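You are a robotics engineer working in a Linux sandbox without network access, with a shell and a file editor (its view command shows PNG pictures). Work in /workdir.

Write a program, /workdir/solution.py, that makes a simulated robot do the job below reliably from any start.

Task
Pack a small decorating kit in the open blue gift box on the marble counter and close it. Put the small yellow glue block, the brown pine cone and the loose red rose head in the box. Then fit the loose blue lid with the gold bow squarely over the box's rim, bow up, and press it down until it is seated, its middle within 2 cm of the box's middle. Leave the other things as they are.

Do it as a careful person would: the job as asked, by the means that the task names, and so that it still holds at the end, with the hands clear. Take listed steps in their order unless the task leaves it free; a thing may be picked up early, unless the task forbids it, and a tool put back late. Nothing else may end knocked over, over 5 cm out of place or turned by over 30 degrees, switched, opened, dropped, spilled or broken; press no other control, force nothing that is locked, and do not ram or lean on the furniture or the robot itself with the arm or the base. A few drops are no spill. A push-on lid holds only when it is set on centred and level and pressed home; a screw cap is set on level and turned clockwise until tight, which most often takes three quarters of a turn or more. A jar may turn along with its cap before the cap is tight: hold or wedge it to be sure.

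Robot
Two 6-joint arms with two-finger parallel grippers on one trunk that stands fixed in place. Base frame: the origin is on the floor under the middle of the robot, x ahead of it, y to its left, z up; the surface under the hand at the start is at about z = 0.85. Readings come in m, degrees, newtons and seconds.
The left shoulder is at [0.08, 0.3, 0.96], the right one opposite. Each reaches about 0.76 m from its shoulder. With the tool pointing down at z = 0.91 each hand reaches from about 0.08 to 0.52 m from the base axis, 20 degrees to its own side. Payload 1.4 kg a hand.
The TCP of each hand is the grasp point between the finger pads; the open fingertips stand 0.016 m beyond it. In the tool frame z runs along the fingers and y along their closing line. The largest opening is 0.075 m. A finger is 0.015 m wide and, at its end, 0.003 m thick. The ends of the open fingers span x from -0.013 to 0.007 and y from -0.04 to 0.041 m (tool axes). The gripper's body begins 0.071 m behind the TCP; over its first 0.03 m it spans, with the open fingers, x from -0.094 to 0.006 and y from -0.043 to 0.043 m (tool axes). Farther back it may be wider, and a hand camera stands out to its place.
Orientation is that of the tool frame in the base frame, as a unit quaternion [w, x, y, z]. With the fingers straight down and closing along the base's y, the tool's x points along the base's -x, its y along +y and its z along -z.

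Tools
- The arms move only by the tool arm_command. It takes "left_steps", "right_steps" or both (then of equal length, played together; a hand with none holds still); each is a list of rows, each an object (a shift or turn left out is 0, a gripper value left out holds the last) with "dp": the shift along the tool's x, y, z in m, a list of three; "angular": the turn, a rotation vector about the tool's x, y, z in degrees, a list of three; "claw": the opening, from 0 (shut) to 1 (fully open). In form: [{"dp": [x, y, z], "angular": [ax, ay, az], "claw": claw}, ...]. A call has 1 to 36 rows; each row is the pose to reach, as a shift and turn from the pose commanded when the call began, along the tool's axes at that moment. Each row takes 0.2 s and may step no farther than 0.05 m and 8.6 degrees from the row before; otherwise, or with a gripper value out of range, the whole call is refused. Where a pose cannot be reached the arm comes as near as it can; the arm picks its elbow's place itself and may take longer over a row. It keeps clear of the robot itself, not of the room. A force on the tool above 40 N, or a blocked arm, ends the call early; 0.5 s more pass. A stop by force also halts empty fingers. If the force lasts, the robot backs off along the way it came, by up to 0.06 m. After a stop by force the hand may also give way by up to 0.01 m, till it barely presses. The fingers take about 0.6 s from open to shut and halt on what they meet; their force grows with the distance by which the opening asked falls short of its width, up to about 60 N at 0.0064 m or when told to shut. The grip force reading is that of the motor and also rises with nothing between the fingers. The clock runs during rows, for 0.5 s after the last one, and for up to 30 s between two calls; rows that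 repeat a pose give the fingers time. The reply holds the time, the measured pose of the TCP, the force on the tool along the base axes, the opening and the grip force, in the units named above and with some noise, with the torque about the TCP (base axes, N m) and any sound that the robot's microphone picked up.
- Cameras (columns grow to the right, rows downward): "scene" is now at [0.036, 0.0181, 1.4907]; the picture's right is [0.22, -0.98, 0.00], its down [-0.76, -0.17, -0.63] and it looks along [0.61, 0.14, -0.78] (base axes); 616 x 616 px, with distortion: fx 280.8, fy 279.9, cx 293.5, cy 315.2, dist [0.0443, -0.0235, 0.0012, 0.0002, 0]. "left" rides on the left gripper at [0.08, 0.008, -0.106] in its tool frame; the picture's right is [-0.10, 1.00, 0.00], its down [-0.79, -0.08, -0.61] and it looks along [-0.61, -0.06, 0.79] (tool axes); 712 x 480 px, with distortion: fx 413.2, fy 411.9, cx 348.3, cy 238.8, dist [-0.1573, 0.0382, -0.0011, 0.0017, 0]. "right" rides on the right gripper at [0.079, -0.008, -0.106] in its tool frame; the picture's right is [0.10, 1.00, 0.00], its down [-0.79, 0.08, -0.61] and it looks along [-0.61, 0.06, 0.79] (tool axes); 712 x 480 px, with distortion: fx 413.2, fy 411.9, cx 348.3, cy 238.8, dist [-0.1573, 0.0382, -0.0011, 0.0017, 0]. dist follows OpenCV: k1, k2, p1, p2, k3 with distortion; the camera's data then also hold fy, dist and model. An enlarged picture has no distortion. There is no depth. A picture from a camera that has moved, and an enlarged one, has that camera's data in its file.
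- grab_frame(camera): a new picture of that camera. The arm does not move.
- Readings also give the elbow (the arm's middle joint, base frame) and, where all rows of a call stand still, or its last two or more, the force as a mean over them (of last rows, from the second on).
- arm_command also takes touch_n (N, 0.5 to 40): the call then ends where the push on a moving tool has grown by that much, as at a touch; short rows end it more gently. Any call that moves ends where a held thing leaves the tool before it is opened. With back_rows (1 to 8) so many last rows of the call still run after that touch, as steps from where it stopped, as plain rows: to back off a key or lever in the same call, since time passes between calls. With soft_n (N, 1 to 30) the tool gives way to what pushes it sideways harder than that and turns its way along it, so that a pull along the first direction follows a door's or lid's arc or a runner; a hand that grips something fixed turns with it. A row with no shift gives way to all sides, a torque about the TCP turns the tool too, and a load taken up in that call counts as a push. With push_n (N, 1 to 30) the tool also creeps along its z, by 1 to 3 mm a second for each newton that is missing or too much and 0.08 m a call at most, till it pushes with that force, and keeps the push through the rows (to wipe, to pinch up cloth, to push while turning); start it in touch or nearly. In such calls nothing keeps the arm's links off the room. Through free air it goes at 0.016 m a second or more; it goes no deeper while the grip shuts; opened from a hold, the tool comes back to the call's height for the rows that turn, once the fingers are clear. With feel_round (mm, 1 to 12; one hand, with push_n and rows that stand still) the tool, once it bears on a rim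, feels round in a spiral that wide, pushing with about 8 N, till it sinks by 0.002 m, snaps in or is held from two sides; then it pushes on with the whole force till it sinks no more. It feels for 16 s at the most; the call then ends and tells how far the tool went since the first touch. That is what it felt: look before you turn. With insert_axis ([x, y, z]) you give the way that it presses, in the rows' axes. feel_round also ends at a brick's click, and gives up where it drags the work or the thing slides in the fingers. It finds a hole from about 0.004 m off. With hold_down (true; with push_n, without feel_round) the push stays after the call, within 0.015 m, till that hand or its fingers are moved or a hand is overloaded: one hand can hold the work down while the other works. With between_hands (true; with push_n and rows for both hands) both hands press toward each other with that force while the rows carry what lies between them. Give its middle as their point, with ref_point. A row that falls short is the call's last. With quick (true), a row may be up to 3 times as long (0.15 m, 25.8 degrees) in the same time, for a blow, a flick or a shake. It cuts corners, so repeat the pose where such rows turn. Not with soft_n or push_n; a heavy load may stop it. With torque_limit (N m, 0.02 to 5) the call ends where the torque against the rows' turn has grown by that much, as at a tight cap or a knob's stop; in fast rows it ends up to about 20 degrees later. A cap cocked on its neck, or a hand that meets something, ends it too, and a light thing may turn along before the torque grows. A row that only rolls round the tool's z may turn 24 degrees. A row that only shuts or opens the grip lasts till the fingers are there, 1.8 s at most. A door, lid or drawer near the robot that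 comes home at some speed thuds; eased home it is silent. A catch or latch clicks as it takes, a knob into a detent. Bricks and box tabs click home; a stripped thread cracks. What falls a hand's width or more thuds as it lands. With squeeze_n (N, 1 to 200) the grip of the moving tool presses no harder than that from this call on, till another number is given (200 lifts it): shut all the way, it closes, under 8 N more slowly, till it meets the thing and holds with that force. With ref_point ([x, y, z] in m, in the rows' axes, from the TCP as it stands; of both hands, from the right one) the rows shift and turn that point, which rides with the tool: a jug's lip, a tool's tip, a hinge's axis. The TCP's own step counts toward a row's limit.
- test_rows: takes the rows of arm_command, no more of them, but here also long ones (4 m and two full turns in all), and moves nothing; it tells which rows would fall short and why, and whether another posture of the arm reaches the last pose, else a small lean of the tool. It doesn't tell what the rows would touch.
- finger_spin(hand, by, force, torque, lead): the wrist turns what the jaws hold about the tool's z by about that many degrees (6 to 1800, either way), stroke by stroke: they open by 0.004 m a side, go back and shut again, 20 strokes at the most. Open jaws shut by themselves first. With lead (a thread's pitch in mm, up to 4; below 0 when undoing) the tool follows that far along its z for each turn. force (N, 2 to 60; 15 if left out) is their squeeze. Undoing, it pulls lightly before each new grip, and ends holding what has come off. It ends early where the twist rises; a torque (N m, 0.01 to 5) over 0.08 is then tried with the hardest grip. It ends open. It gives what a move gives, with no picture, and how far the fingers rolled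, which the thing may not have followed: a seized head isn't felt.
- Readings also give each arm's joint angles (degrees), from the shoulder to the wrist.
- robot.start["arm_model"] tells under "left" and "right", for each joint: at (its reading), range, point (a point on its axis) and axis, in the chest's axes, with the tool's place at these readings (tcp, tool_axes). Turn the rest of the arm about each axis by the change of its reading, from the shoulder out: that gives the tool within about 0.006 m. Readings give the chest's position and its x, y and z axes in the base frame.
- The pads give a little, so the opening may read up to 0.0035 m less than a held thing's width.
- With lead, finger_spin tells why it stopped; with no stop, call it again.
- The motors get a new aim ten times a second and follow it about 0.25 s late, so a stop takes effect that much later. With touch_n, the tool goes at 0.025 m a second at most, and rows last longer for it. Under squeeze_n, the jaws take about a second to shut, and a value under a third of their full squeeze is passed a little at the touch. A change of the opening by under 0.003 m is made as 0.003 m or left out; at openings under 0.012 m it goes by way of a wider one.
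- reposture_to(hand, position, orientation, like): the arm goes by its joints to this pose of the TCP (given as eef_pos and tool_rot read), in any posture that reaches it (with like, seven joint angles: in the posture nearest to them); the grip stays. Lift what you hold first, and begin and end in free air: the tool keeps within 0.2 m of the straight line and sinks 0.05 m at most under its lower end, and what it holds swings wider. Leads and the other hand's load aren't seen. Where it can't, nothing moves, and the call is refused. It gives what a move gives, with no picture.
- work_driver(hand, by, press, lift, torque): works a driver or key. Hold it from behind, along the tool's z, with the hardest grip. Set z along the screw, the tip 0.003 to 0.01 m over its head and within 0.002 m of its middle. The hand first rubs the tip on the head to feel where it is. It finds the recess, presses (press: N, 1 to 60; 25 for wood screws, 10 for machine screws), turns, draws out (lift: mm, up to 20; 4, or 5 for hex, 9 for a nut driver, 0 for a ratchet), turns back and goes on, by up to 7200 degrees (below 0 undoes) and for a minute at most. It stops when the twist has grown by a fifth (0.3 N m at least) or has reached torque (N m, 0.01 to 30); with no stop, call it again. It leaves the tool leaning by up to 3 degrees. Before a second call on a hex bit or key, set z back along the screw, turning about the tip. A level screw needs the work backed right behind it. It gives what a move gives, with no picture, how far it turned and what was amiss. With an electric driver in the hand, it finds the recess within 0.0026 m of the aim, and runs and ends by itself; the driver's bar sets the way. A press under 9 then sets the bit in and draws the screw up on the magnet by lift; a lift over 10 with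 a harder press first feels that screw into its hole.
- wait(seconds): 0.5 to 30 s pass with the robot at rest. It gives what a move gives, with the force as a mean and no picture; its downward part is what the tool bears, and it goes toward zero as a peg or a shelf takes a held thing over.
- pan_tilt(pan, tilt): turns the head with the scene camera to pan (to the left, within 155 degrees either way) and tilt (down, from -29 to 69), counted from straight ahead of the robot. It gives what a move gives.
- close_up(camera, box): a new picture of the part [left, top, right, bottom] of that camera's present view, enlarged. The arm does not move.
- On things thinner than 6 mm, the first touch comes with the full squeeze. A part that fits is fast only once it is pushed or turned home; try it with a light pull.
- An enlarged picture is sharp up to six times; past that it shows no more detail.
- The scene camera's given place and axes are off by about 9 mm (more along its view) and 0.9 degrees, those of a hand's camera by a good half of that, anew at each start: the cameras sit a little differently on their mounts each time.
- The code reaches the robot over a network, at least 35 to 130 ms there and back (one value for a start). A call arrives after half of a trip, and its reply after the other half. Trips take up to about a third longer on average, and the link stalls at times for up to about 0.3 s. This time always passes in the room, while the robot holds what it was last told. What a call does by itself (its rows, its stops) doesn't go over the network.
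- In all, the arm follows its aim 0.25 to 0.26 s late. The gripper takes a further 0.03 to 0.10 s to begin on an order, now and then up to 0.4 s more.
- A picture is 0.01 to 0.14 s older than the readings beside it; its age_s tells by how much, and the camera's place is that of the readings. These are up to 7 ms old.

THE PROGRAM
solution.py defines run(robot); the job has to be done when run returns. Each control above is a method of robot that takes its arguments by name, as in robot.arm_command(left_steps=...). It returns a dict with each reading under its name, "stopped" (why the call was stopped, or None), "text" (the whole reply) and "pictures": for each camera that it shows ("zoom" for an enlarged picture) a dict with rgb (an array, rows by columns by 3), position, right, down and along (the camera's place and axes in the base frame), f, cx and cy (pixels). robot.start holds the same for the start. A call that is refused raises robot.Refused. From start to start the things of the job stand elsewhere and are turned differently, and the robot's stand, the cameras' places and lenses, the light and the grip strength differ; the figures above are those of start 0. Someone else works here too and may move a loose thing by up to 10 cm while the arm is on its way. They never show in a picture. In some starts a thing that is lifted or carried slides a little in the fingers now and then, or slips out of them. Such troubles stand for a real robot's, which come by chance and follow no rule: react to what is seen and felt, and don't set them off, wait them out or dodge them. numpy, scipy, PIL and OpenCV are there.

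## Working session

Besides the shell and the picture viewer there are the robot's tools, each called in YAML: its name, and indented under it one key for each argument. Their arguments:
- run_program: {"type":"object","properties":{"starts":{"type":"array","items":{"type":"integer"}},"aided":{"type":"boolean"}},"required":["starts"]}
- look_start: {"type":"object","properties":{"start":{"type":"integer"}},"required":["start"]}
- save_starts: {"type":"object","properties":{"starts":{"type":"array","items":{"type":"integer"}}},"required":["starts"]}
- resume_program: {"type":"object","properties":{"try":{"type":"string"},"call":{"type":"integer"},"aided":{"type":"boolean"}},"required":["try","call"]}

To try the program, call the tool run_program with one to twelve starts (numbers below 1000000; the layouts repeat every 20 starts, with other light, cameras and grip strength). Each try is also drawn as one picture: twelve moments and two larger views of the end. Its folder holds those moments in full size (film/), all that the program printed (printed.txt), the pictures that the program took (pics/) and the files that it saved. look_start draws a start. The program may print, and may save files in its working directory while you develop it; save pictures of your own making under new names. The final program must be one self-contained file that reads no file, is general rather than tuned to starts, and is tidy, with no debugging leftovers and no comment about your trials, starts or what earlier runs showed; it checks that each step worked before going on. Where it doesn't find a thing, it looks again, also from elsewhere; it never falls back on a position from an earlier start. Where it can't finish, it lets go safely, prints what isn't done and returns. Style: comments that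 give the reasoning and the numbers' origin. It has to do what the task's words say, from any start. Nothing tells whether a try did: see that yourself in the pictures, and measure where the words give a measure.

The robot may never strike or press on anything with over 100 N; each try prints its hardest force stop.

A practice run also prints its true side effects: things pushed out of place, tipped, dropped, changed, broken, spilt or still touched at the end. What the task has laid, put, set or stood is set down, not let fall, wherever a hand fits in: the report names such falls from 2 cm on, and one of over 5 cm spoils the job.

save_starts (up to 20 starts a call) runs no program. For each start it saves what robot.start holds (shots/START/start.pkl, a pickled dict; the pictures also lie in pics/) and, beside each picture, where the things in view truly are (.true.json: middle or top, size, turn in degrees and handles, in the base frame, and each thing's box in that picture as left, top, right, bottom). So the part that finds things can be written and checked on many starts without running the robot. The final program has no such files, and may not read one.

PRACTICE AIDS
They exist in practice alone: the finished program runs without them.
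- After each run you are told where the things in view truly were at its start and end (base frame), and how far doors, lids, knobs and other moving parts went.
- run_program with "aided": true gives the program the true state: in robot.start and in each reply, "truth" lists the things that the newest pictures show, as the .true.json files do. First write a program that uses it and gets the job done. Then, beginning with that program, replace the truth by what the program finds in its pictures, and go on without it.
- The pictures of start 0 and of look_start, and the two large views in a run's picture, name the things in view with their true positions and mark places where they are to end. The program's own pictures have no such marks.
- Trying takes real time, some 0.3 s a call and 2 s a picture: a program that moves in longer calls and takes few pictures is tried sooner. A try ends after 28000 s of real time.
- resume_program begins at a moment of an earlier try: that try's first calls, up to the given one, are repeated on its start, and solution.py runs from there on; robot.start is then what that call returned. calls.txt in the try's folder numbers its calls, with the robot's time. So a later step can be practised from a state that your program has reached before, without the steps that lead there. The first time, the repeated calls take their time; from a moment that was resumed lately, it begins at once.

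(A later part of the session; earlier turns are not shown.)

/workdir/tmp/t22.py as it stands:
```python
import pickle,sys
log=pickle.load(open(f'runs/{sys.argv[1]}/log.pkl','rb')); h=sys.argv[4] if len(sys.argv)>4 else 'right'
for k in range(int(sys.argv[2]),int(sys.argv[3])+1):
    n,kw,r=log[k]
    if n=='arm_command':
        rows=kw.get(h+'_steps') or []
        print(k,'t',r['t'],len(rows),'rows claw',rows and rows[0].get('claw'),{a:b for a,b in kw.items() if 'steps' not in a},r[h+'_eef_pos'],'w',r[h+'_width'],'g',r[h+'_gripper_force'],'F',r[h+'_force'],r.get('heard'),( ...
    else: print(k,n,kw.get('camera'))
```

run_program:
  starts: [27,32,46,4]

```text
start 27: the program ran to its end; ended at 237 s after 158 calls; force stops 0; side effects: none; picture: runs/036_start27/film.png
truly, at the start (base frame, m): glue block middle [0.426, -0.257, 0.861], turned 108.0 degrees; gift box middle [0.513, 0.001, 0.898], turned -15.0 degrees; pine cone middle [0.463, -0.16, 0.878], turned 138.0 degrees; rose head middle [0.559, -0.213, 0.867], turned -25.0 degrees; box lid middle [0.607, 0.201, 0.876], turned -98.0 degrees; fallen leaf middle [0.689, 0.057, 0.852], turned -90.0 degrees; fern bunch middle [0.57, -0.582, 0.894], turned -90.0 degrees; fallen leaf middle [0.74, 0.035, 0.852], turned -40.0 degrees
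truly, at the end (base frame, m): glue block middle [0.426, -0.257, 0.861], turned 108.0 degrees; gift box middle [0.513, 0.001, 0.898], turned -15.0 degrees; pine cone middle [0.463, -0.16, 0.878], turned 138.0 degrees; rose head middle [0.564, -0.229, 0.867], turned -35.0 degrees; box lid middle [0.607, 0.201, 0.876], turned -98.0 degrees; fallen leaf middle [0.741, -0.059, 0.852], turned 60.0 degrees; fern bunch middle [0.57, -0.582, 0.894], turned -90.0 degrees; fallen leaf middle [0.689, 0.057, 0.852], turned -90.0 degrees; fallen leaf middle [0.74, 0.035, 0.852], turned -40.0 degrees; rose petal middle [0.813, 0.016, 0.851], turned -30.0 degrees; rose petal middle [0.672, 0.453, 0.852], turned -100.0 degrees
37/2.1:36/0.8>36/1.0  38/0.7:38/0.5>38/0.9  32/0.9:32/1.2>32/0.9  33/0.8:33/1.2>33/1.0  36/0.5:36/0.4>35/0.5  35/1.0:35/0.8>35/0.7  30/16.8:29/5.9>29/5.8  35/0.0:35/0.4>35/0.2

start 32: the program ran to its end; ended at 241 s after 159 calls; force stops 0; side effects: none; picture: runs/036_start32/film.png
truly, at the start (base frame, m): glue block middle [0.583, -0.135, 0.861], turned -83.0 degrees; gift box middle [0.541, 0.027, 0.898], turned -57.0 degrees; pine cone middle [0.665, -0.242, 0.878], turned -101.0 degrees; rose head middle [0.599, -0.206, 0.867], turned 170.0 degrees; box lid middle [0.635, 0.279, 0.876], turned -54.0 degrees; fern bunch middle [0.62, -0.582, 0.894], turned -90.0 degrees; fallen leaf middle [0.739, 0.057, 0.852], turned -90.0 degrees
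truly, at the end (base frame, m): glue block middle [0.583, -0.135, 0.861], turned -83.0 degrees; gift box middle [0.541, 0.027, 0.898], turned -57.0 degrees; pine cone middle [0.665, -0.242, 0.878], turned -101.0 degrees; rose head middle [0.584, -0.203, 0.867], turned -159.0 degrees; box lid middle [0.635, 0.279, 0.876], turned -54.0 degrees; fallen leaf middle [0.791, -0.059, 0.852], turned 60.0 degrees; fallen leaf middle [0.739, 0.057, 0.852], turned -90.0 degrees; fern bunch middle [0.62, -0.582, 0.894], turned -90.0 degrees; fallen leaf middle [0.79, 0.035, 0.852], turned -40.0 degrees; rose petal middle [0.863, 0.016, 0.851], turned -30.0 degrees
35/6.2:34/2.1>34/1.8  38/0.2:39/0.1>37/0.5  39/1.1:39/0.8>39/0.5  40/0.9:38/1.4>38/1.0  37/6.8:36/0.9>36/0.6  35/0.6:35/0.5>35/0.5  39/0.3:39/0.2>39/0.4  38/0.4:38/0.6>38/0.7

start 46: the program ran to its end; ended at 233 s after 159 calls; force stops 1, the hardest at 40 N; side effects: none; picture: runs/036_start46/film.png
truly, at the start (base frame, m): glue block middle [0.54, -0.125, 0.861], turned -68.0 degrees; gift box middle [0.457, 0.101, 0.898], turned -119.0 degrees; pine cone middle [0.58, -0.192, 0.878], turned -79.0 degrees; rose head middle [0.397, -0.078, 0.867], turned -38.0 degrees; box lid middle [0.568, 0.289, 0.876], turned 176.0 degrees; fern bunch middle [0.52, -0.532, 0.894], turned -90.0 degrees; rose petal middle [0.622, 0.503, 0.852], turned -100.0 degrees; fallen leaf middle [0.639, 0.107, 0.852], turned -90.0 degrees; fallen leaf middle [0.69, 0.085, 0.852], turned -40.0 degrees; tape dispenser middle [0.804, 0.278, 0.893], turned -86.0 degrees; blue tape dispenser roll middle [0.806, 0.255, 0.921], turned to -0.0 degrees (shut 0.0, open 360.0); fallen leaf middle [0.691, -0.009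, 0.852], turned 60.0 degrees; rose petal middle [0.763, 0.066, 0.851], turned -30.0 degrees
truly, at the end (base frame, m): glue block middle [0.54, -0.125, 0.861], turned -68.0 degrees; gift box middle [0.475, 0.067, 0.899], turned -120.0 degrees; pine cone middle [0.58, -0.192, 0.878], turned -79.0 degrees; rose head middle [0.408, -0.097, 0.867], turned -49.0 degrees; box lid middle [0.568, 0.289, 0.876], turned 176.0 degrees; fallen leaf middle [0.691, -0.009, 0.852], turned 60.0 degrees; fallen leaf middle [0.639, 0.107, 0.852], turned -90.0 degrees; fallen leaf middle [0.69, 0.085, 0.852], turned -40.0 degrees; rose petal middle [0.622, 0.503, 0.852], turned -100.0 degrees
truly, parts that move: blue tape dispenser roll turns from 0 (shut) to 360 (open) degrees: -0 at the start, -0 to -0 on the way, -0 at the end
72/0.0:72/0.0>72/0.0  33/2.0:33/1.3>33/1.9  36/0.6:36/0.5>36/0.7  35/0.1:35/0.7>35/0.5  39/0.7:39/0.6>39/0.4  36/4.7:36/2.6>36/2.7  33/2.9:33/3.1>33/3.4  36/2.0:36/0.9>36/1.1

start 4: the program ran to its end; ended at 246 s after 157 calls; force stops 0; side effects: none; picture: runs/036_start4/film.png
truly, at the start (base frame, m): glue block middle [0.418, -0.082, 0.861], turned -52.0 degrees; gift box middle [0.482, 0.073, 0.898], turned 36.0 degrees; pine cone middle [0.539, -0.125, 0.878], turned 107.0 degrees; rose head middle [0.607, -0.204, 0.867], turned 18.0 degrees; box lid middle [0.48, 0.363, 0.876], turned -116.0 degrees; fern bunch middle [0.57, -0.532, 0.894], turned -90.0 degrees; dye pail middle [0.529, -0.687, 0.925], turned -90.0 degrees; rose petal middle [0.672, 0.503, 0.852], turned -100.0 degrees; fallen leaf middle [0.689, 0.107, 0.852], turned -90.0 degrees
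truly, at the end (base frame, m): glue block middle [0.418, -0.082, 0.861], turned -52.0 degrees; gift box middle [0.482, 0.073, 0.898], turned 36.0 degrees; pine cone middle [0.539, -0.125, 0.878], turned 107.0 degrees; rose head middle [0.606, -0.197, 0.867], turned 33.0 degrees; box lid middle [0.48, 0.363, 0.876], turned -116.0 degrees; fallen leaf middle [0.741, -0.009, 0.852], turned 60.0 degrees; fern bunch middle [0.57, -0.532, 0.894], turned -90.0 degrees; fallen leaf middle [0.689, 0.107, 0.852], turned -90.0 degrees; fallen leaf middle [0.74, 0.085, 0.852], turned -40.0 degrees; rose petal middle [0.813, 0.066, 0.851], turned -30.0 degrees; rose petal middle [0.672, 0.503, 0.852], turned -100.0 degrees
truly, parts that move: blue small tape dispenser roll turns from 0 (shut) to 360 (open) degrees: -0 at the start, -0 to -0 on the way, -0 at the end
29/0.6:29/0.7>29/1.2  29/1.3:29/1.4>29/1.4  29/1.7:29/1.6>29/1.9  31/1.4:31/0.7>31/0.8  35/0.8:35/1.2>35/0.9  34/4.2:33/2.4>33/1.8  27/11.5:30/1.0>30/1.0  29/9.5:28/2.8>28/2.7
```

```bash
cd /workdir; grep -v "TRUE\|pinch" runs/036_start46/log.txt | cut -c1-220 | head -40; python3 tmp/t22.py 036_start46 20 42
cat > solution.py <<'E'
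def run(robot):
    still = {"dp": [0, 0, 0]}
    robot.arm_command(right_steps=[{"dp": [0, 0, -0.04]}, {"dp": [0, 0, -0.08]}])
    sign = 1
    for claw, squeeze in ((0, 1), (0.3, 1), (0.3, 2.6), (0, 2.6), (0, 1.0), (0.1, 1)):
        robot.arm_command(right_steps=[{"claw": 1.0}, still])
        sign = -sign
        r = robot.arm_command(right_steps=[{"dp": [0, 0, 0.002 * sign], "claw": claw}], squeeze_n=squeeze)
        t0 = r["t"]; out = ["%.0f/%.0f" % (r["right_width"] * 1000, r["right_gripper_force"])]
        for k in range(5):
            r = robot.wait(seconds=0.5)
            out.append("%.1f:%.0f/%.0f" % (r["t"] - t0, r["right_width"] * 1000, r["right_gripper_force"]))
        print(claw, squeeze, *out)
    r = robot.test_rows(right_steps=[still])
    print(list(r))
E
```

```text
[  8 s] EDGE 0.352
[  8 s]   search gift box [(0.42, [456.0, 101.0]), (0.35, [558.0, 286.0]), (0.18, [456.0, 92.0])]
[  9 sz]   match gift box Box 0.015 0.52 1.0 [0. 0.]
[  9 sz]   match gift box Box 0.06 0.52 1.0 [0. 0.]
[  9 sz]   fit gift box 0.8 151
[  9 sz]   saw gift box [461.2 102.  850. ] -29.5 moved [5.4 1.2 0. ] miss [-0.1 -0.   0.   0.1 -0.2  0. ]
[  9 sz]   search lid [(0.8, [573.0, 292.0]), (0.68, [570.0, 292.0]), (0.63, [577.0, 300.0])]
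[ 10 sz]   match lid Lid 0.015 0.76 0.99 [ 0.  -4.5]
[ 10 sz]   match lid Lid 0.06 0.76 0.99 [ 0.  -4.5]
[ 10 sz]   fit lid 0.82 123
[ 10 sz]   saw lid [571.9 289.8 850. ] -94.1 moved [-1.3 -2.5  0. ] miss [ 0.6  0.1 -0.1  0.4 -0.3  0. ]
[ 10 sz]   search glue block [(0.54, [543.0, -124.0]), (0.4, [541.0, -124.0]), (0.39, [533.0, -123.0])]
[ 11 sz]   match glue block Glue 0.015 0.87 1.0 [0. 0.]
[ 11 sz]   match glue block Glue 0.06 0.87 1.0 [0. 0.]
[ 11 sz]   match glue block GlueOnEdge 0.015 0.62 1.0 [-7.3  0.7]
[ 11 sz]   match glue block GlueOnEdge 0.06 0.62 1.0 [-7.3  0.7]
[ 11 sz]   saw glue block [ 543.3 -124.2  850. ] 23.0 moved [0. 0. 0.] miss [0. 0. 0.]
[ 11 sz]   search pine cone [(0.87, [593.0, -195.0]), (0.81, [587.0, -192.0]), (0.72, [591.0, -193.0])]
[ 12 sz]   match pine cone Cone 0.015 0.86 1.0 [-6.9  1. ]
[ 12 sz]   match pine cone Cone 0.06 0.86 1.0 [-6.9  1. ]
[ 12 sz]   match pine cone LyingCone 0.015 0.83 1.0 [-2.  -1.2]
[ 12 sz]   match pine cone LyingCone 0.06 0.83 1.0 [-2.  -1.2]
[ 12 sz]   saw pine cone [ 586.3 -193.6  850. ] -20.0 moved [-6.7  1.   0. ] miss [ 0. -0.  0.]
[ 12 sz]   search rose head [(0.29, [404.0, -80.0]), (0.27, [404.0, -79.0]), (0.0, [529.0, -140.0])]
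[ 13 sz]   match rose head Rose 0.015 0.71 1.0 [-0.  -1.3]
[ 13 sz]   match rose head Rose 0.06 0.71 1.0 [-0.  -1.3]
[ 13 sz]   saw rose head [404.3 -80.9 850. ] 0.0 moved [-0.  -1.3  0. ] miss [-0.  0.  0.]
[ 16 sz]   match gift box Box 0.015 0.48 0.88 [5.5 5. ]
[ 16 sz]   match gift box Box 0.11 0.48 0.88 [5.5 5. ]
[ 16 sz]   fit gift box 0.81 100
[ 16 sz]   saw gift box [461.4 102.3 850. ] -29.5 moved [0.1 0.  0. ] miss [-0.8  0.1  0.   0.   0.1  0.2]
[ 16 sz]   match gift box Box 0.015 0.78 0.94 [ 3.  -7.3]
[ 16 sz]   match gift box Box 0.11 0.78 0.94 [ 3.  -7.3]
[ 16 sz]   fit gift box 0.76 114
[ 16 sz]   saw gift box [463.1 105.1 850. ] -29.4 moved [1.8 2.8 0. ] miss [-0.  -0.  -0.   0.1 -0.1  0. ]
[ 19 sz]   match gift box Box 0.015 0.33 0.67 [-0.  0.]
[ 19 sz]   match gift box Box 0.11 0.33 0.67 [-0.  0.]
[ 19 sz]   fit gift box 0.87 81
[ 19 sz]   saw gift box [462.7 104.4 850. ] -29.5 moved [0.1 0.  0. ] miss [-0.5  0.2  0.1  0.2 -0.   0.2]
[ 19 sz]   match gift box Box 0.015 0.72 0.99 [ 1.9 -4.4]
20 close_up scene
21 t 37.3 10 rows claw None {} [0.3837, -0.0938, 0.9939] w 0.075 g 0.1 F [4.1, 3.7, 2.2] None 
22 grab_frame right
23 close_up scene
24 t 40.5 11 rows claw 1.0 {} [0.3938, -0.0892, 0.9154] w 0.075 g 0.0 F [-0.9, -0.5, 1.0] None 
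25 grab_frame right
26 close_up scene
27 t 43.3 9 rows claw None {} [0.397, -0.0845, 0.9005] w 0.0748 g 0.0 F [-0.3, -2.2, 15.0] None 
28 t 44.7 4 rows claw None {} [0.3971, -0.0841, 0.8995] w 0.0748 g 0.1 F [-3.9, -6.2, 14.8] None 
29 t 46.1 4 rows claw None {} [0.3979, -0.0834, 0.8981] w 0.0748 g 0.1 F [-4.5, -6.5, 19.4] None 
30 t 47.6 4 rows claw None {} [0.3976, -0.0822, 0.8977] w 0.0748 g 0.1 F [-1.9, -6.9, 21.0] None 
31 t 49.0 4 rows claw None {} [0.3977, -0.0812, 0.8979] w 0.0748 g 0.0 F [-5.9, -9.3, 20.2] None 
32 t 49.9 1 rows claw 0.0 {'squeeze_n': 1} [0.3966, -0.0787, 0.8931] w 0.0717 g 0.0 F [2.4, 1.4, -1.0] None stopped in row 1 (right hand): the force on the tool passed 
33 t 50.9 2 rows claw 0.9560000000000001 {} [0.3969, -0.0795, 0.8931] w 0.0717 g 0.0 F [2.1, 0.8, -0.3] None 
34 wait None
35 wait None
36 wait None
37 t 56.0 6 rows claw None {} [0.4046, -0.0824, 0.8851] w 0.0717 g 0.1 F [1.7, 1.6, 2.2] None 
38 wait None
39 wait None
40 wait None
41 t 60.9 5 rows claw None {} [0.408, -0.0812, 0.8812] w 0.0715 g 0.0 F [-3.9, -3.1, 6.1] None 
42 t 61.9 2 rows claw 1.0 {} [0.408, -0.0809, 0.8813] w 0.0746 g 0.0 F [-2.0, -1.6, 7.6] None 
```

run_program:
  starts: [27]
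  aided: true

```text
start 27: the program ran to its end; ended at 47 s after 44 calls; force stops 0; side effects: none; picture: runs/037_start27/film.png
truly, at the start (base frame, m): glue block middle [0.426, -0.257, 0.861], turned 108.0 degrees; gift box middle [0.513, 0.001, 0.898], turned -15.0 degrees; pine cone middle [0.463, -0.16, 0.878], turned 138.0 degrees; rose head middle [0.559, -0.213, 0.867], turned -25.0 degrees; box lid middle [0.607, 0.201, 0.876], turned -98.0 degrees; fallen leaf middle [0.689, 0.057, 0.852], turned -90.0 degrees; fern bunch middle [0.57, -0.582, 0.894], turned -90.0 degrees; fallen leaf middle [0.74, 0.035, 0.852], turned -40.0 degrees
truly, at the end (base frame, m): glue block middle [0.426, -0.257, 0.861], turned 108.0 degrees; gift box middle [0.513, 0.001, 0.898], turned -15.0 degrees; pine cone middle [0.463, -0.16, 0.878], turned 138.0 degrees; rose head middle [0.559, -0.213, 0.867], turned -25.0 degrees; box lid middle [0.607, 0.201, 0.876], turned -98.0 degrees; rose petal middle [0.416, -0.613, 0.851], turned 110.0 degrees; fallen leaf middle [0.689, 0.057, 0.852], turned -90.0 degrees; fern bunch middle [0.57, -0.582, 0.894], turned -90.0 degrees; fallen leaf middle [0.74, 0.035, 0.852], turned -40.0 degrees
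0 1 59/0 1.1:44/0 2.1:28/0 3.1:11/0 4.2:0/11 5.2:0/11
0.3 1 60/0 1.0:45/0 2.0:27/0 3.1:21/0 4.1:21/0 5.1:21/0
0.3 2.6 66/0 1.1:48/0 2.2:33/0 3.2:21/0 4.3:21/0 5.3:21/0
0 2.6 65/0 1.1:48/0 2.1:33/0 3.1:18/0 4.2:1/0 5.2:1/0
0 1.0 66/0 1.1:51/0 2.1:35/0 3.2:18/0 4.2:0/0 5.2:0/0
0.1 1 60/0 1.1:45/0 2.3:25/0 3.4:7/0 4.4:7/0 5.5:7/0
['stopped', 'text', 'every row is in reach', 'truth', 'pictures']
```

```bash
cd /workdir && grep -v "TRUE\|pinch" runs/036_start46/log.txt | cut -c1-220 | sed -n 41,64p; cat tmp/show.py | head -30; ls runs/036_start46/pics | head -30
```

```text
[ 19 sz]   match gift box Box 0.11 0.72 0.99 [ 1.9 -4.4]
[ 19 sz]   fit gift box 0.72 115
[ 19 sz]   saw gift box [463.  103.8 850. ] -29.4 moved [ 0.3 -0.6  0. ] miss [ 0.1  0.2 -0.  -0.4  0.3 -0.3]
[ 20 sz]   match rose head Rose 0.015 0.71 1.0 [0. 0.]
[ 20 sz]   match rose head Rose 0.11 0.71 1.0 [0. 0.]
[ 20 sz]   saw rose head [406.3 -79.7 850. ] 0.0 moved [0. 0. 0.] miss [0. 0. 0.]
[ 23 sz]   match rose head Rose 0.015 0.71 1.0 [0. 0.]
[ 23 sz]   match rose head Rose 0.11 0.71 1.0 [0. 0.]
[ 23 sz]   saw rose head [406.3 -79.7 850. ] 0.0 moved [0. 0. 0.] miss [0. 0. 0.]
[ 23 sz]   match rose head Rose 0.015 0.81 1.0 [-0.8 -2.3]
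[ 23 sz]   match rose head Rose 0.11 0.81 1.0 [-0.8 -2.3]
[ 23 sz]   saw rose head [406.1 -80.1 850. ] 0.0 moved [-0.1 -0.4  0. ] miss [0.3 0.4 0. ]
[ 26 sz]   match rose head Rose 0.015 0.72 1.0 [ 0. -0.]
[ 26 sz]   match rose head Rose 0.11 0.72 1.0 [ 0. -0.]
[ 26 sz]   saw rose head [406.1 -80.1 850. ] 0.0 moved [0. 0. 0.] miss [0. 0. 0.]
[ 26 sz]   match rose head Rose 0.015 0.82 1.0 [0.2 1. ]
[ 26 sz]   match rose head Rose 0.11 0.82 1.0 [0.2 1. ]
[ 26 sz]   saw rose head [406.2 -80.  850. ] 0.0 moved [0.1 0.1 0. ] miss [-0.2 -0.1  0. ]
[ 32 sz] REPLY stopped in row 1 (right hand): the force on the tool passed its limit at 40 N (the readings are from after the stop); the commanded pose is now the measured one ['stops so far: 1, the hardest at 40 N', 'st
[ 33 sz] REPLY None ['stops so far: 1, the hardest at 40 N']
[ 37 sz] REPLY None ['stops so far: 1, the hardest at 40 N']
[ 41 sz] REPLY None ['stops so far: 1, the hardest at 40 N']
[ 42 sz] REPLY None ['stops so far: 1, the hardest at 40 N']
[ 43 sz] REPLY None ['stops so far: 1, the hardest at 40 N']
exec(open('/workdir/tmp/lib2.py').read())
# show.py RUN:n,n ... (picture calls at or before n) with colour layers
ims=[]; H=int(os.environ.get('H',300))
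for a in sys.argv[1:]:
    r,ns=a.split(':'); log,pics=loadrun('runs/'+r)
    idx=[k for k,l in enumerate(log) if l[0] in('grab_frame','close_up')]
    marb={}
    for e in pics:
        if e['kind']=='grab_frame' and marb.get(e['cam']) is None: marb[e['cam']]=toldview(getpic(e)).marble
        if len(marb)==3 and all(m is not None for m in marb.values()): break
    for n in map(int,ns.split(',')):
        n=max(k for k in idx if k<=n); e=pics[idx.index(n)]; p=getpic(e); v=View(p,lambda:camera_pose(p),marb.get(e['cam']))
        im=cv2.resize(p['rgb'],None,fx=H/p['rgb'].shape[0],fy=H/p['rgb'].shape[0],interpolation=cv2.INTER_AREA); ly=cv2.resize(layers(v),im.shape[1::-1])
        cv2.putText(im,f'{r[-7:]}:{n}',(3,14),0,.5,(255,0,255),1)
        ims.append(np.r_[im,ly] if os.environ.get('L') else im)
sheet(ims,int(os.environ.get('C',3)))
000_left.json
000_left.png
000_right.json
000_right.png
000_scene.json
000_scene.png
002_left.json
002_left.png
006_right.json
006_right.png
010_scene.json
010_scene.png
011_zoom.json
011_zoom.png
012_zoom.json
012_zoom.png
013_zoom.json
013_zoom.png
015_zoom.json
015_zoom.png
016_zoom.json
016_zoom.png
019_right.json
019_right.png
020_zoom.json
020_zoom.png
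022_right.json
022_right.png
023_zoom.json
023_zoom.png
```

View /workdir/runs/036_start46/film.png

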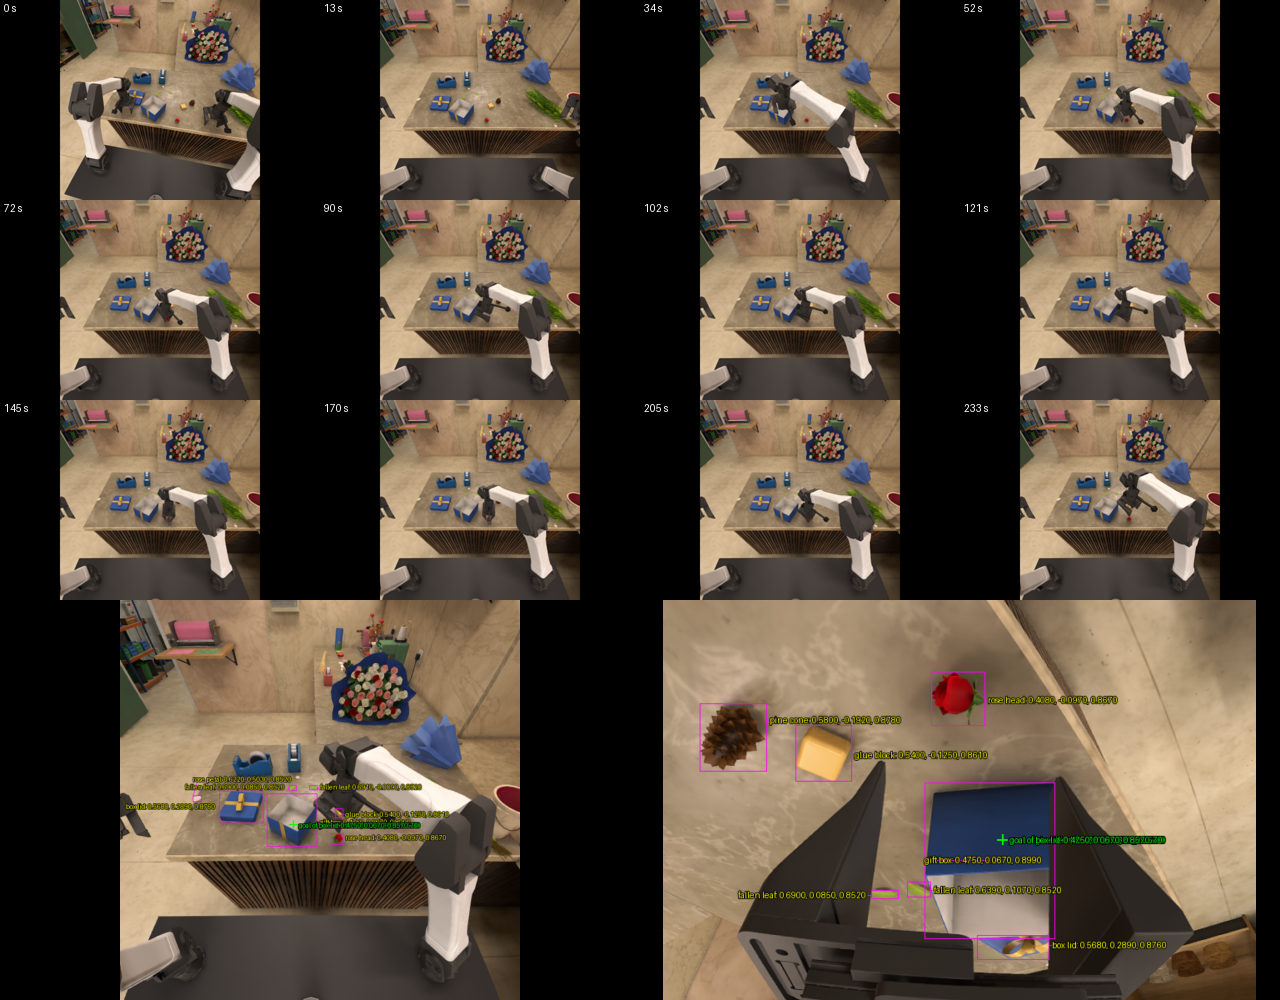

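```bash
cd /workdir && H=260 C=4 python3 tmp/show.py 036_start46:16,19,22,25; cat src/f_plan.py | sed -n 1,215p
```

```text
# ---------------------------------------------------------------- planning

FINGER_POINTS = wire(finger_pieces(0.002), 0.015)
BODY_POINTS = wire([BODY], 0.02)
OUTER_POINTS = wire([MOTOR, STALK, CAMERA], 0.025)
RISE = 0.125        # a way up from a grip is this high, which takes a load over the box's rim
WAY = np.array([0, 0.1, 0.22, 0.36, 0.5, 0.65, 0.8, 1])


def away(link, poses, amount, lift, back, side, lean):
    """Poses moved up, back toward the arm's base and sideways, and leant outward, by an amount."""
    outward = turn(2, link.bearing(poses[..., :3, 3]))
    shift = outward @ vectors(-back * amount, side * amount, lift * amount)[..., None]
    rot = outward @ turn(1, -lean * amount) @ np.swapaxes(outward, -1, -2)
    return frame(rot @ poses[..., :3, :3], poses[..., :3, 3] + shift[..., 0])


def way_up(link, pose, back, side, lean):
    """The way from a grip into free air, for one grip or many.

    It begins square to the closing line, so that the fingers slide past what lies between them.
    """
    pose = pose[..., None, :, :]
    way = away(link, pose, WAY, RISE, *(np.asarray(part)[..., None] for part in (back, side, lean)))
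    closing = pose[..., :3, 1]
    across = np.sum((way - pose)[..., :3, 3] * closing, -1) * ramp(WAY, 0.7, 0.25)
    return shifted(way, -across[..., None] * closing)


def in_sight(cameras, box, points):
    """Which points a hand's camera sees past the box's walls, for one pose of it or many."""
    x, y, z = np.moveaxis(carry(inverse(cameras), points), -1, 0)
    framed = (abs(x) < 0.7 * z) & (-0.45 * z < y) & (y < -0.1 * z)       # clear of the fingers
    return framed & past_walls(cameras[..., :3, 3], box, points)


def past_walls(eyes, box, points):
    """Whether the lines from low points up to an eye cross none of the box's walls."""
    points, eyes = carry(inverse(box.pose), points), carry(inverse(box.pose), eyes[..., None, :])
    to_rim = (eyes - points) * (BOX_HIGH - points[:, 2:]) / (eyes - points)[..., 2:]
    inside = [abs(points + share * to_rim)[..., :2].max(-1) < BOX_HALF for share in (0, 0.3, 0.6, 1)]
    return np.all(inside, 0) | ~np.any(inside, 0)


class Planner:
    """Chooses poses and ways for an arm, among the things as they are now believed to stand.

    Costs are about 1 for a mild drawback; one over FAILS means a touch or a pose out of reach.
    """

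    FAILS = 12

    def __init__(self, arm, things, area, edge):
        self.arm, self.link, self.edge = arm, arm.link, edge
        self.solids = {}
        self.waiting = sum(not thing.packed for thing in things if not thing.edges) - 1
        for thing in things:
            if thing.anchor is not None and not thing.holder:
                self.solids[thing.name] = (thing.pose, thing.half, thing.corner, thing.high)
                if thing.name == Lid.name:
                    self.solids["bow"] = (thing.pose, [0.015, 0.043], 0.01, BOW[:, 2].max())
        # The other things on the counter are not modelled. They stand round the area where the
        # job's things were seen, so all that lies 0.11 m beyond or beside it counts as 0.1 m high.
        (_, right), (far, left) = area
        for name, place in (("far", (far + 0.61, 0)), ("right", (0.85, right - 0.61)),
                            ("left", (0.85, left + 0.65))):
            self.solids[name] = (standing(*place, 0), [0.5, 0.5], 0.0, 0.1)
        # Within that area the counter is sure to be there to set something down on.
        self.spots = [(edge + 0.08, max(far, edge + 0.15)), (right, left), (-np.pi, np.pi)]

    def gap(self, points, skip=(), inside=False):
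        """The least distance of points from the solids; with `inside`, the box is hollow.

        The counter's height is known far better than the rest, so it gets 8 mm of credit.
        """
        x, y, z = np.moveaxis(np.float32(points), -1, 0)
        gap = z - np.float32(TABLE + inside * BOX_FLOOR - 0.008)
        for name, (pose, half, corner, high) in self.solids.items():
            hollow = inside and name == Box.name
            if name in skip:
                continue
            near = z < float(pose[2, 3] + abs(pose[2, :3]) @ np.r_[half, high]) + 0.03
            if not hollow:
                size = norm(half) + 0.03
                near &= (abs(x - float(pose[0, 3])) < size) & (abs(y - float(pose[1, 3])) < size)
            local = carry(inverse(pose), np.c_[x[near], y[near], z[near]])
            u, v = (abs(local[:, :2]) - half + corner).T
            flat = np.where((u > 0) & (v > 0), np.hypot(u, v), np.maximum(u, v)) - corner
            flat, over = -flat - BOX_WALL if hollow else flat, local[:, 2] - high
            gap[near] = np.minimum(gap[near], np.where(
                (flat > 0) & (over > 0), np.hypot(flat, over), np.maximum(flat, over)))
        return gap.min(-1)

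    def strain(self, way, width, load=None, held=None, skip=(), inside=False, wanted=0.012):
        """The cost of each pose on ways, for coming near things or the ends of the arm's range.

        `held` is the pose of the load in the tool's axes; `skip` names solids that may be touched.
        """
        spread = np.sign(FINGER_POINTS) * [0, 0.5, 0]
        fingers = FINGER_POINTS + spread * (np.asarray(width)[..., None, None, None] - 0.002)
        postures = self.arm.posture(way)
        gaps = [self.gap(carry(way, fingers), skip, inside),
                self.gap(carry(way, BODY_POINTS), skip, inside),
                self.gap(carry(way, OUTER_POINTS)),
                self.gap(self.link.joints(postures)[..., 2:, :] - (LINK_RADIUS + 0.01) * UP)]
        risk = 0
        if load:
            places = way @ held[..., None, :, :]
            gaps.append(self.gap(carry(places, load.bulk), skip, inside))
            # A load that is lost has to stay on the counter, and may roll about as far as it fell.
            reach = np.clip(places[..., 2, 3] - TABLE + 0.02, 0, 0.12)
            risk = 3 * np.square(np.maximum(self.edge + reach - places[..., 0, 3], 0) / 0.1)
        # Either square is 9 where nothing is left to spare.
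        return (np.square(3 * np.maximum(1 - np.min(gaps, 0) / wanted, 0))
                + np.square(3 * np.maximum(1 - self.link.room(postures) / 0.015, 0)) + risk)

    def route(self, goal):
        """A way from the tool to a goal: straight in the joints, and no higher than it has to be."""
        arm, along_way = self.arm, np.linspace(0, 1, 17)
        first, last = arm.posture(arm.tool), arm.posture(goal)
        straight = arm.pose(first + (1 - np.cos(np.pi * along_way))[:, None] / 2 * (last - first))
        hump, heights = np.sin(np.pi * along_way), straight[:, 2, 3] - straight[:, 2, 3].min()

        def ways(level, back, lean):
            lift = np.maximum(level[:, None] - heights, 0) * ramp(hump, 0, 0.55)
            way = away(self.link, straight, hump, 0, back[:, None], 0, lean[:, None])
            return shifted(way, lift[..., None] * UP)

        def cost(level, back, lean):
            strain = self.strain(ways(level, back, lean), arm.width, arm.load, arm.held, wanted=0.025)
            # The ends are given, so only what is worse than they are counts.
            allowed = np.maximum(strain[:, :1] * (1 - along_way) ** 4, strain[:, -1:] * along_way ** 4)
            return (np.maximum(strain - allowed, 0).max(1) + 5 * (level + abs(back)) + abs(lean)
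                    + 20 * bool(arm.load) * np.maximum(level - heights.max(), 0))

        if cost(*np.zeros((3, 1)))[0] < 0.3:
            return straight
        best, least = cheapest(cost, [(0, heights.max() + 0.15), (-0.06, 0.12), (-0.3, 0.6)], 12)
        if least > self.FAILS:
            raise Trouble(f"the {arm.side} arm has no free way")
        return ways(*best[:, None])[0]

    def lookout(self, point, slant):
        """A pose from which the hand's camera sees a point past the fingers.

        The hand is turned by about `slant` from the arm's plane.
        """
        def poses(turned, pitch, bank, distance):
            rot = pointing(self.link.bearing(point) + turned, pitch, bank)
            return frame(rot, point - (rot @ vectors(-0.033, 0, distance)[..., None])[..., 0])

        def cost(turned, pitch, bank, distance):
            strain = self.strain(poses(turned, pitch, bank, distance)[:, None], OPEN, wanted=0.04)
            return (strain[:, 0] + 4 * ((turned - slant) ** 2 + (pitch - 0.25) ** 2 + bank ** 2)
                    + 10 * distance)

        return poses(*cheapest(cost, [(-1.3, 1.3), (-0.3, 1.1), (-0.6, 0.6), (0.14, 0.25)], 20)[0])

    def peek(self, box, points):
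        """The pose from which the hand's camera sees most of some points in and round the box."""
        def poses(turned, pitch, bank, *shift):
            rot = pointing(self.link.bearing(box.middle) + turned, pitch, bank)
            return frame(rot, box.middle + vectors(*shift))

        def cost(*values):
            tools = poses(*values)
            unseen = 1 - in_sight(tools @ self.arm.mount, box, points).mean(1)
            return self.strain(tools[:, None], OPEN, wanted=0.03)[:, 0] + 10 * unseen

        ranges = [(-2.2, 2.2), (-0.5, 1.1), (-0.9, 0.9), (-0.1, 0.15), (-0.15, 0.15), (0.07, 0.25)]
        return poses(*cheapest(cost, ranges, 40)[0])

    # A way up is chosen by how far it goes back and sideways, and how much the hand leans out.
    WAY_RANGES = [(-0.02, 0.11), (-0.04, 0.04), (-0.1, 0.35)]

    def way_out(self):
        """The way up into free air from where the hand is."""
        arm, box = self.arm, self.solids.get(Box.name)
        inside = bool(box) and abs((inverse(box[0]) @ arm.tool)[:2, 3]).max() < BOX_HALF

        def cost(back, side, lean):
            strain = self.strain(way_up(self.link, arm.tool, back, side, lean), arm.width, arm.load,
                                 arm.held, inside=inside)
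            return strain.mean(1) + 30 * (side**2 + back**2) + 3 * lean**2

        ranges = [(-0.08, 0.11), (-0.05, 0.05), (-0.2, 0.5)]
        return way_up(self.link, arm.tool, *cheapest(cost, ranges, 15)[0])

    def set_down(self, wanted):
        """The way up from a free spot on the counter, near a wanted point, for the hand's load."""
        load, held = self.arm.load, self.arm.held

        def ways(x, y, yaw, *way):
            return way_up(self.link, standing(x, y, yaw) @ inverse(held), *way)

        def cost(x, y, yaw, back, side, lean):
            way = ways(x, y, yaw, back, side, lean)
            return (self.strain(way, OPEN, load, held, wanted=0.03).max(1) + 3 * lean**2
                    + 20 * np.hypot(x - wanted[0], y - wanted[1]) + 100 * (side**2 + back**2))

        return ways(*cheapest(cost, self.spots + self.WAY_RANGES, 30)[0])

    def picks(self, item, turned, pitch, bank, width, back, side, lean):
        """Ways up from grips on an item, and their costs."""
        heading = self.link.bearing(item.middle) + turned
        if item.period:
            heading = heading - wrapped(heading - yaw_of(item.pose), min(item.period, np.pi))
        rot = pointing(heading, pitch, bank)
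        # The middle of the pads goes to the item's waist, if the tips then clear the counter.
        point = np.r_[item.middle[:2], item.pose[2, 3] + item.waist] - rot @ [-0.003, 0, 0.004]
        tips = (rot[:, 2] * [0.006, 1, 0.016]).T
        lowest = point[:, 2] - abs(tips[0]) - abs(tips[1]) * width / 2 + tips[2]
        raised = np.maximum(item.pose[2, 3] + 0.004 - lowest, 0)
```

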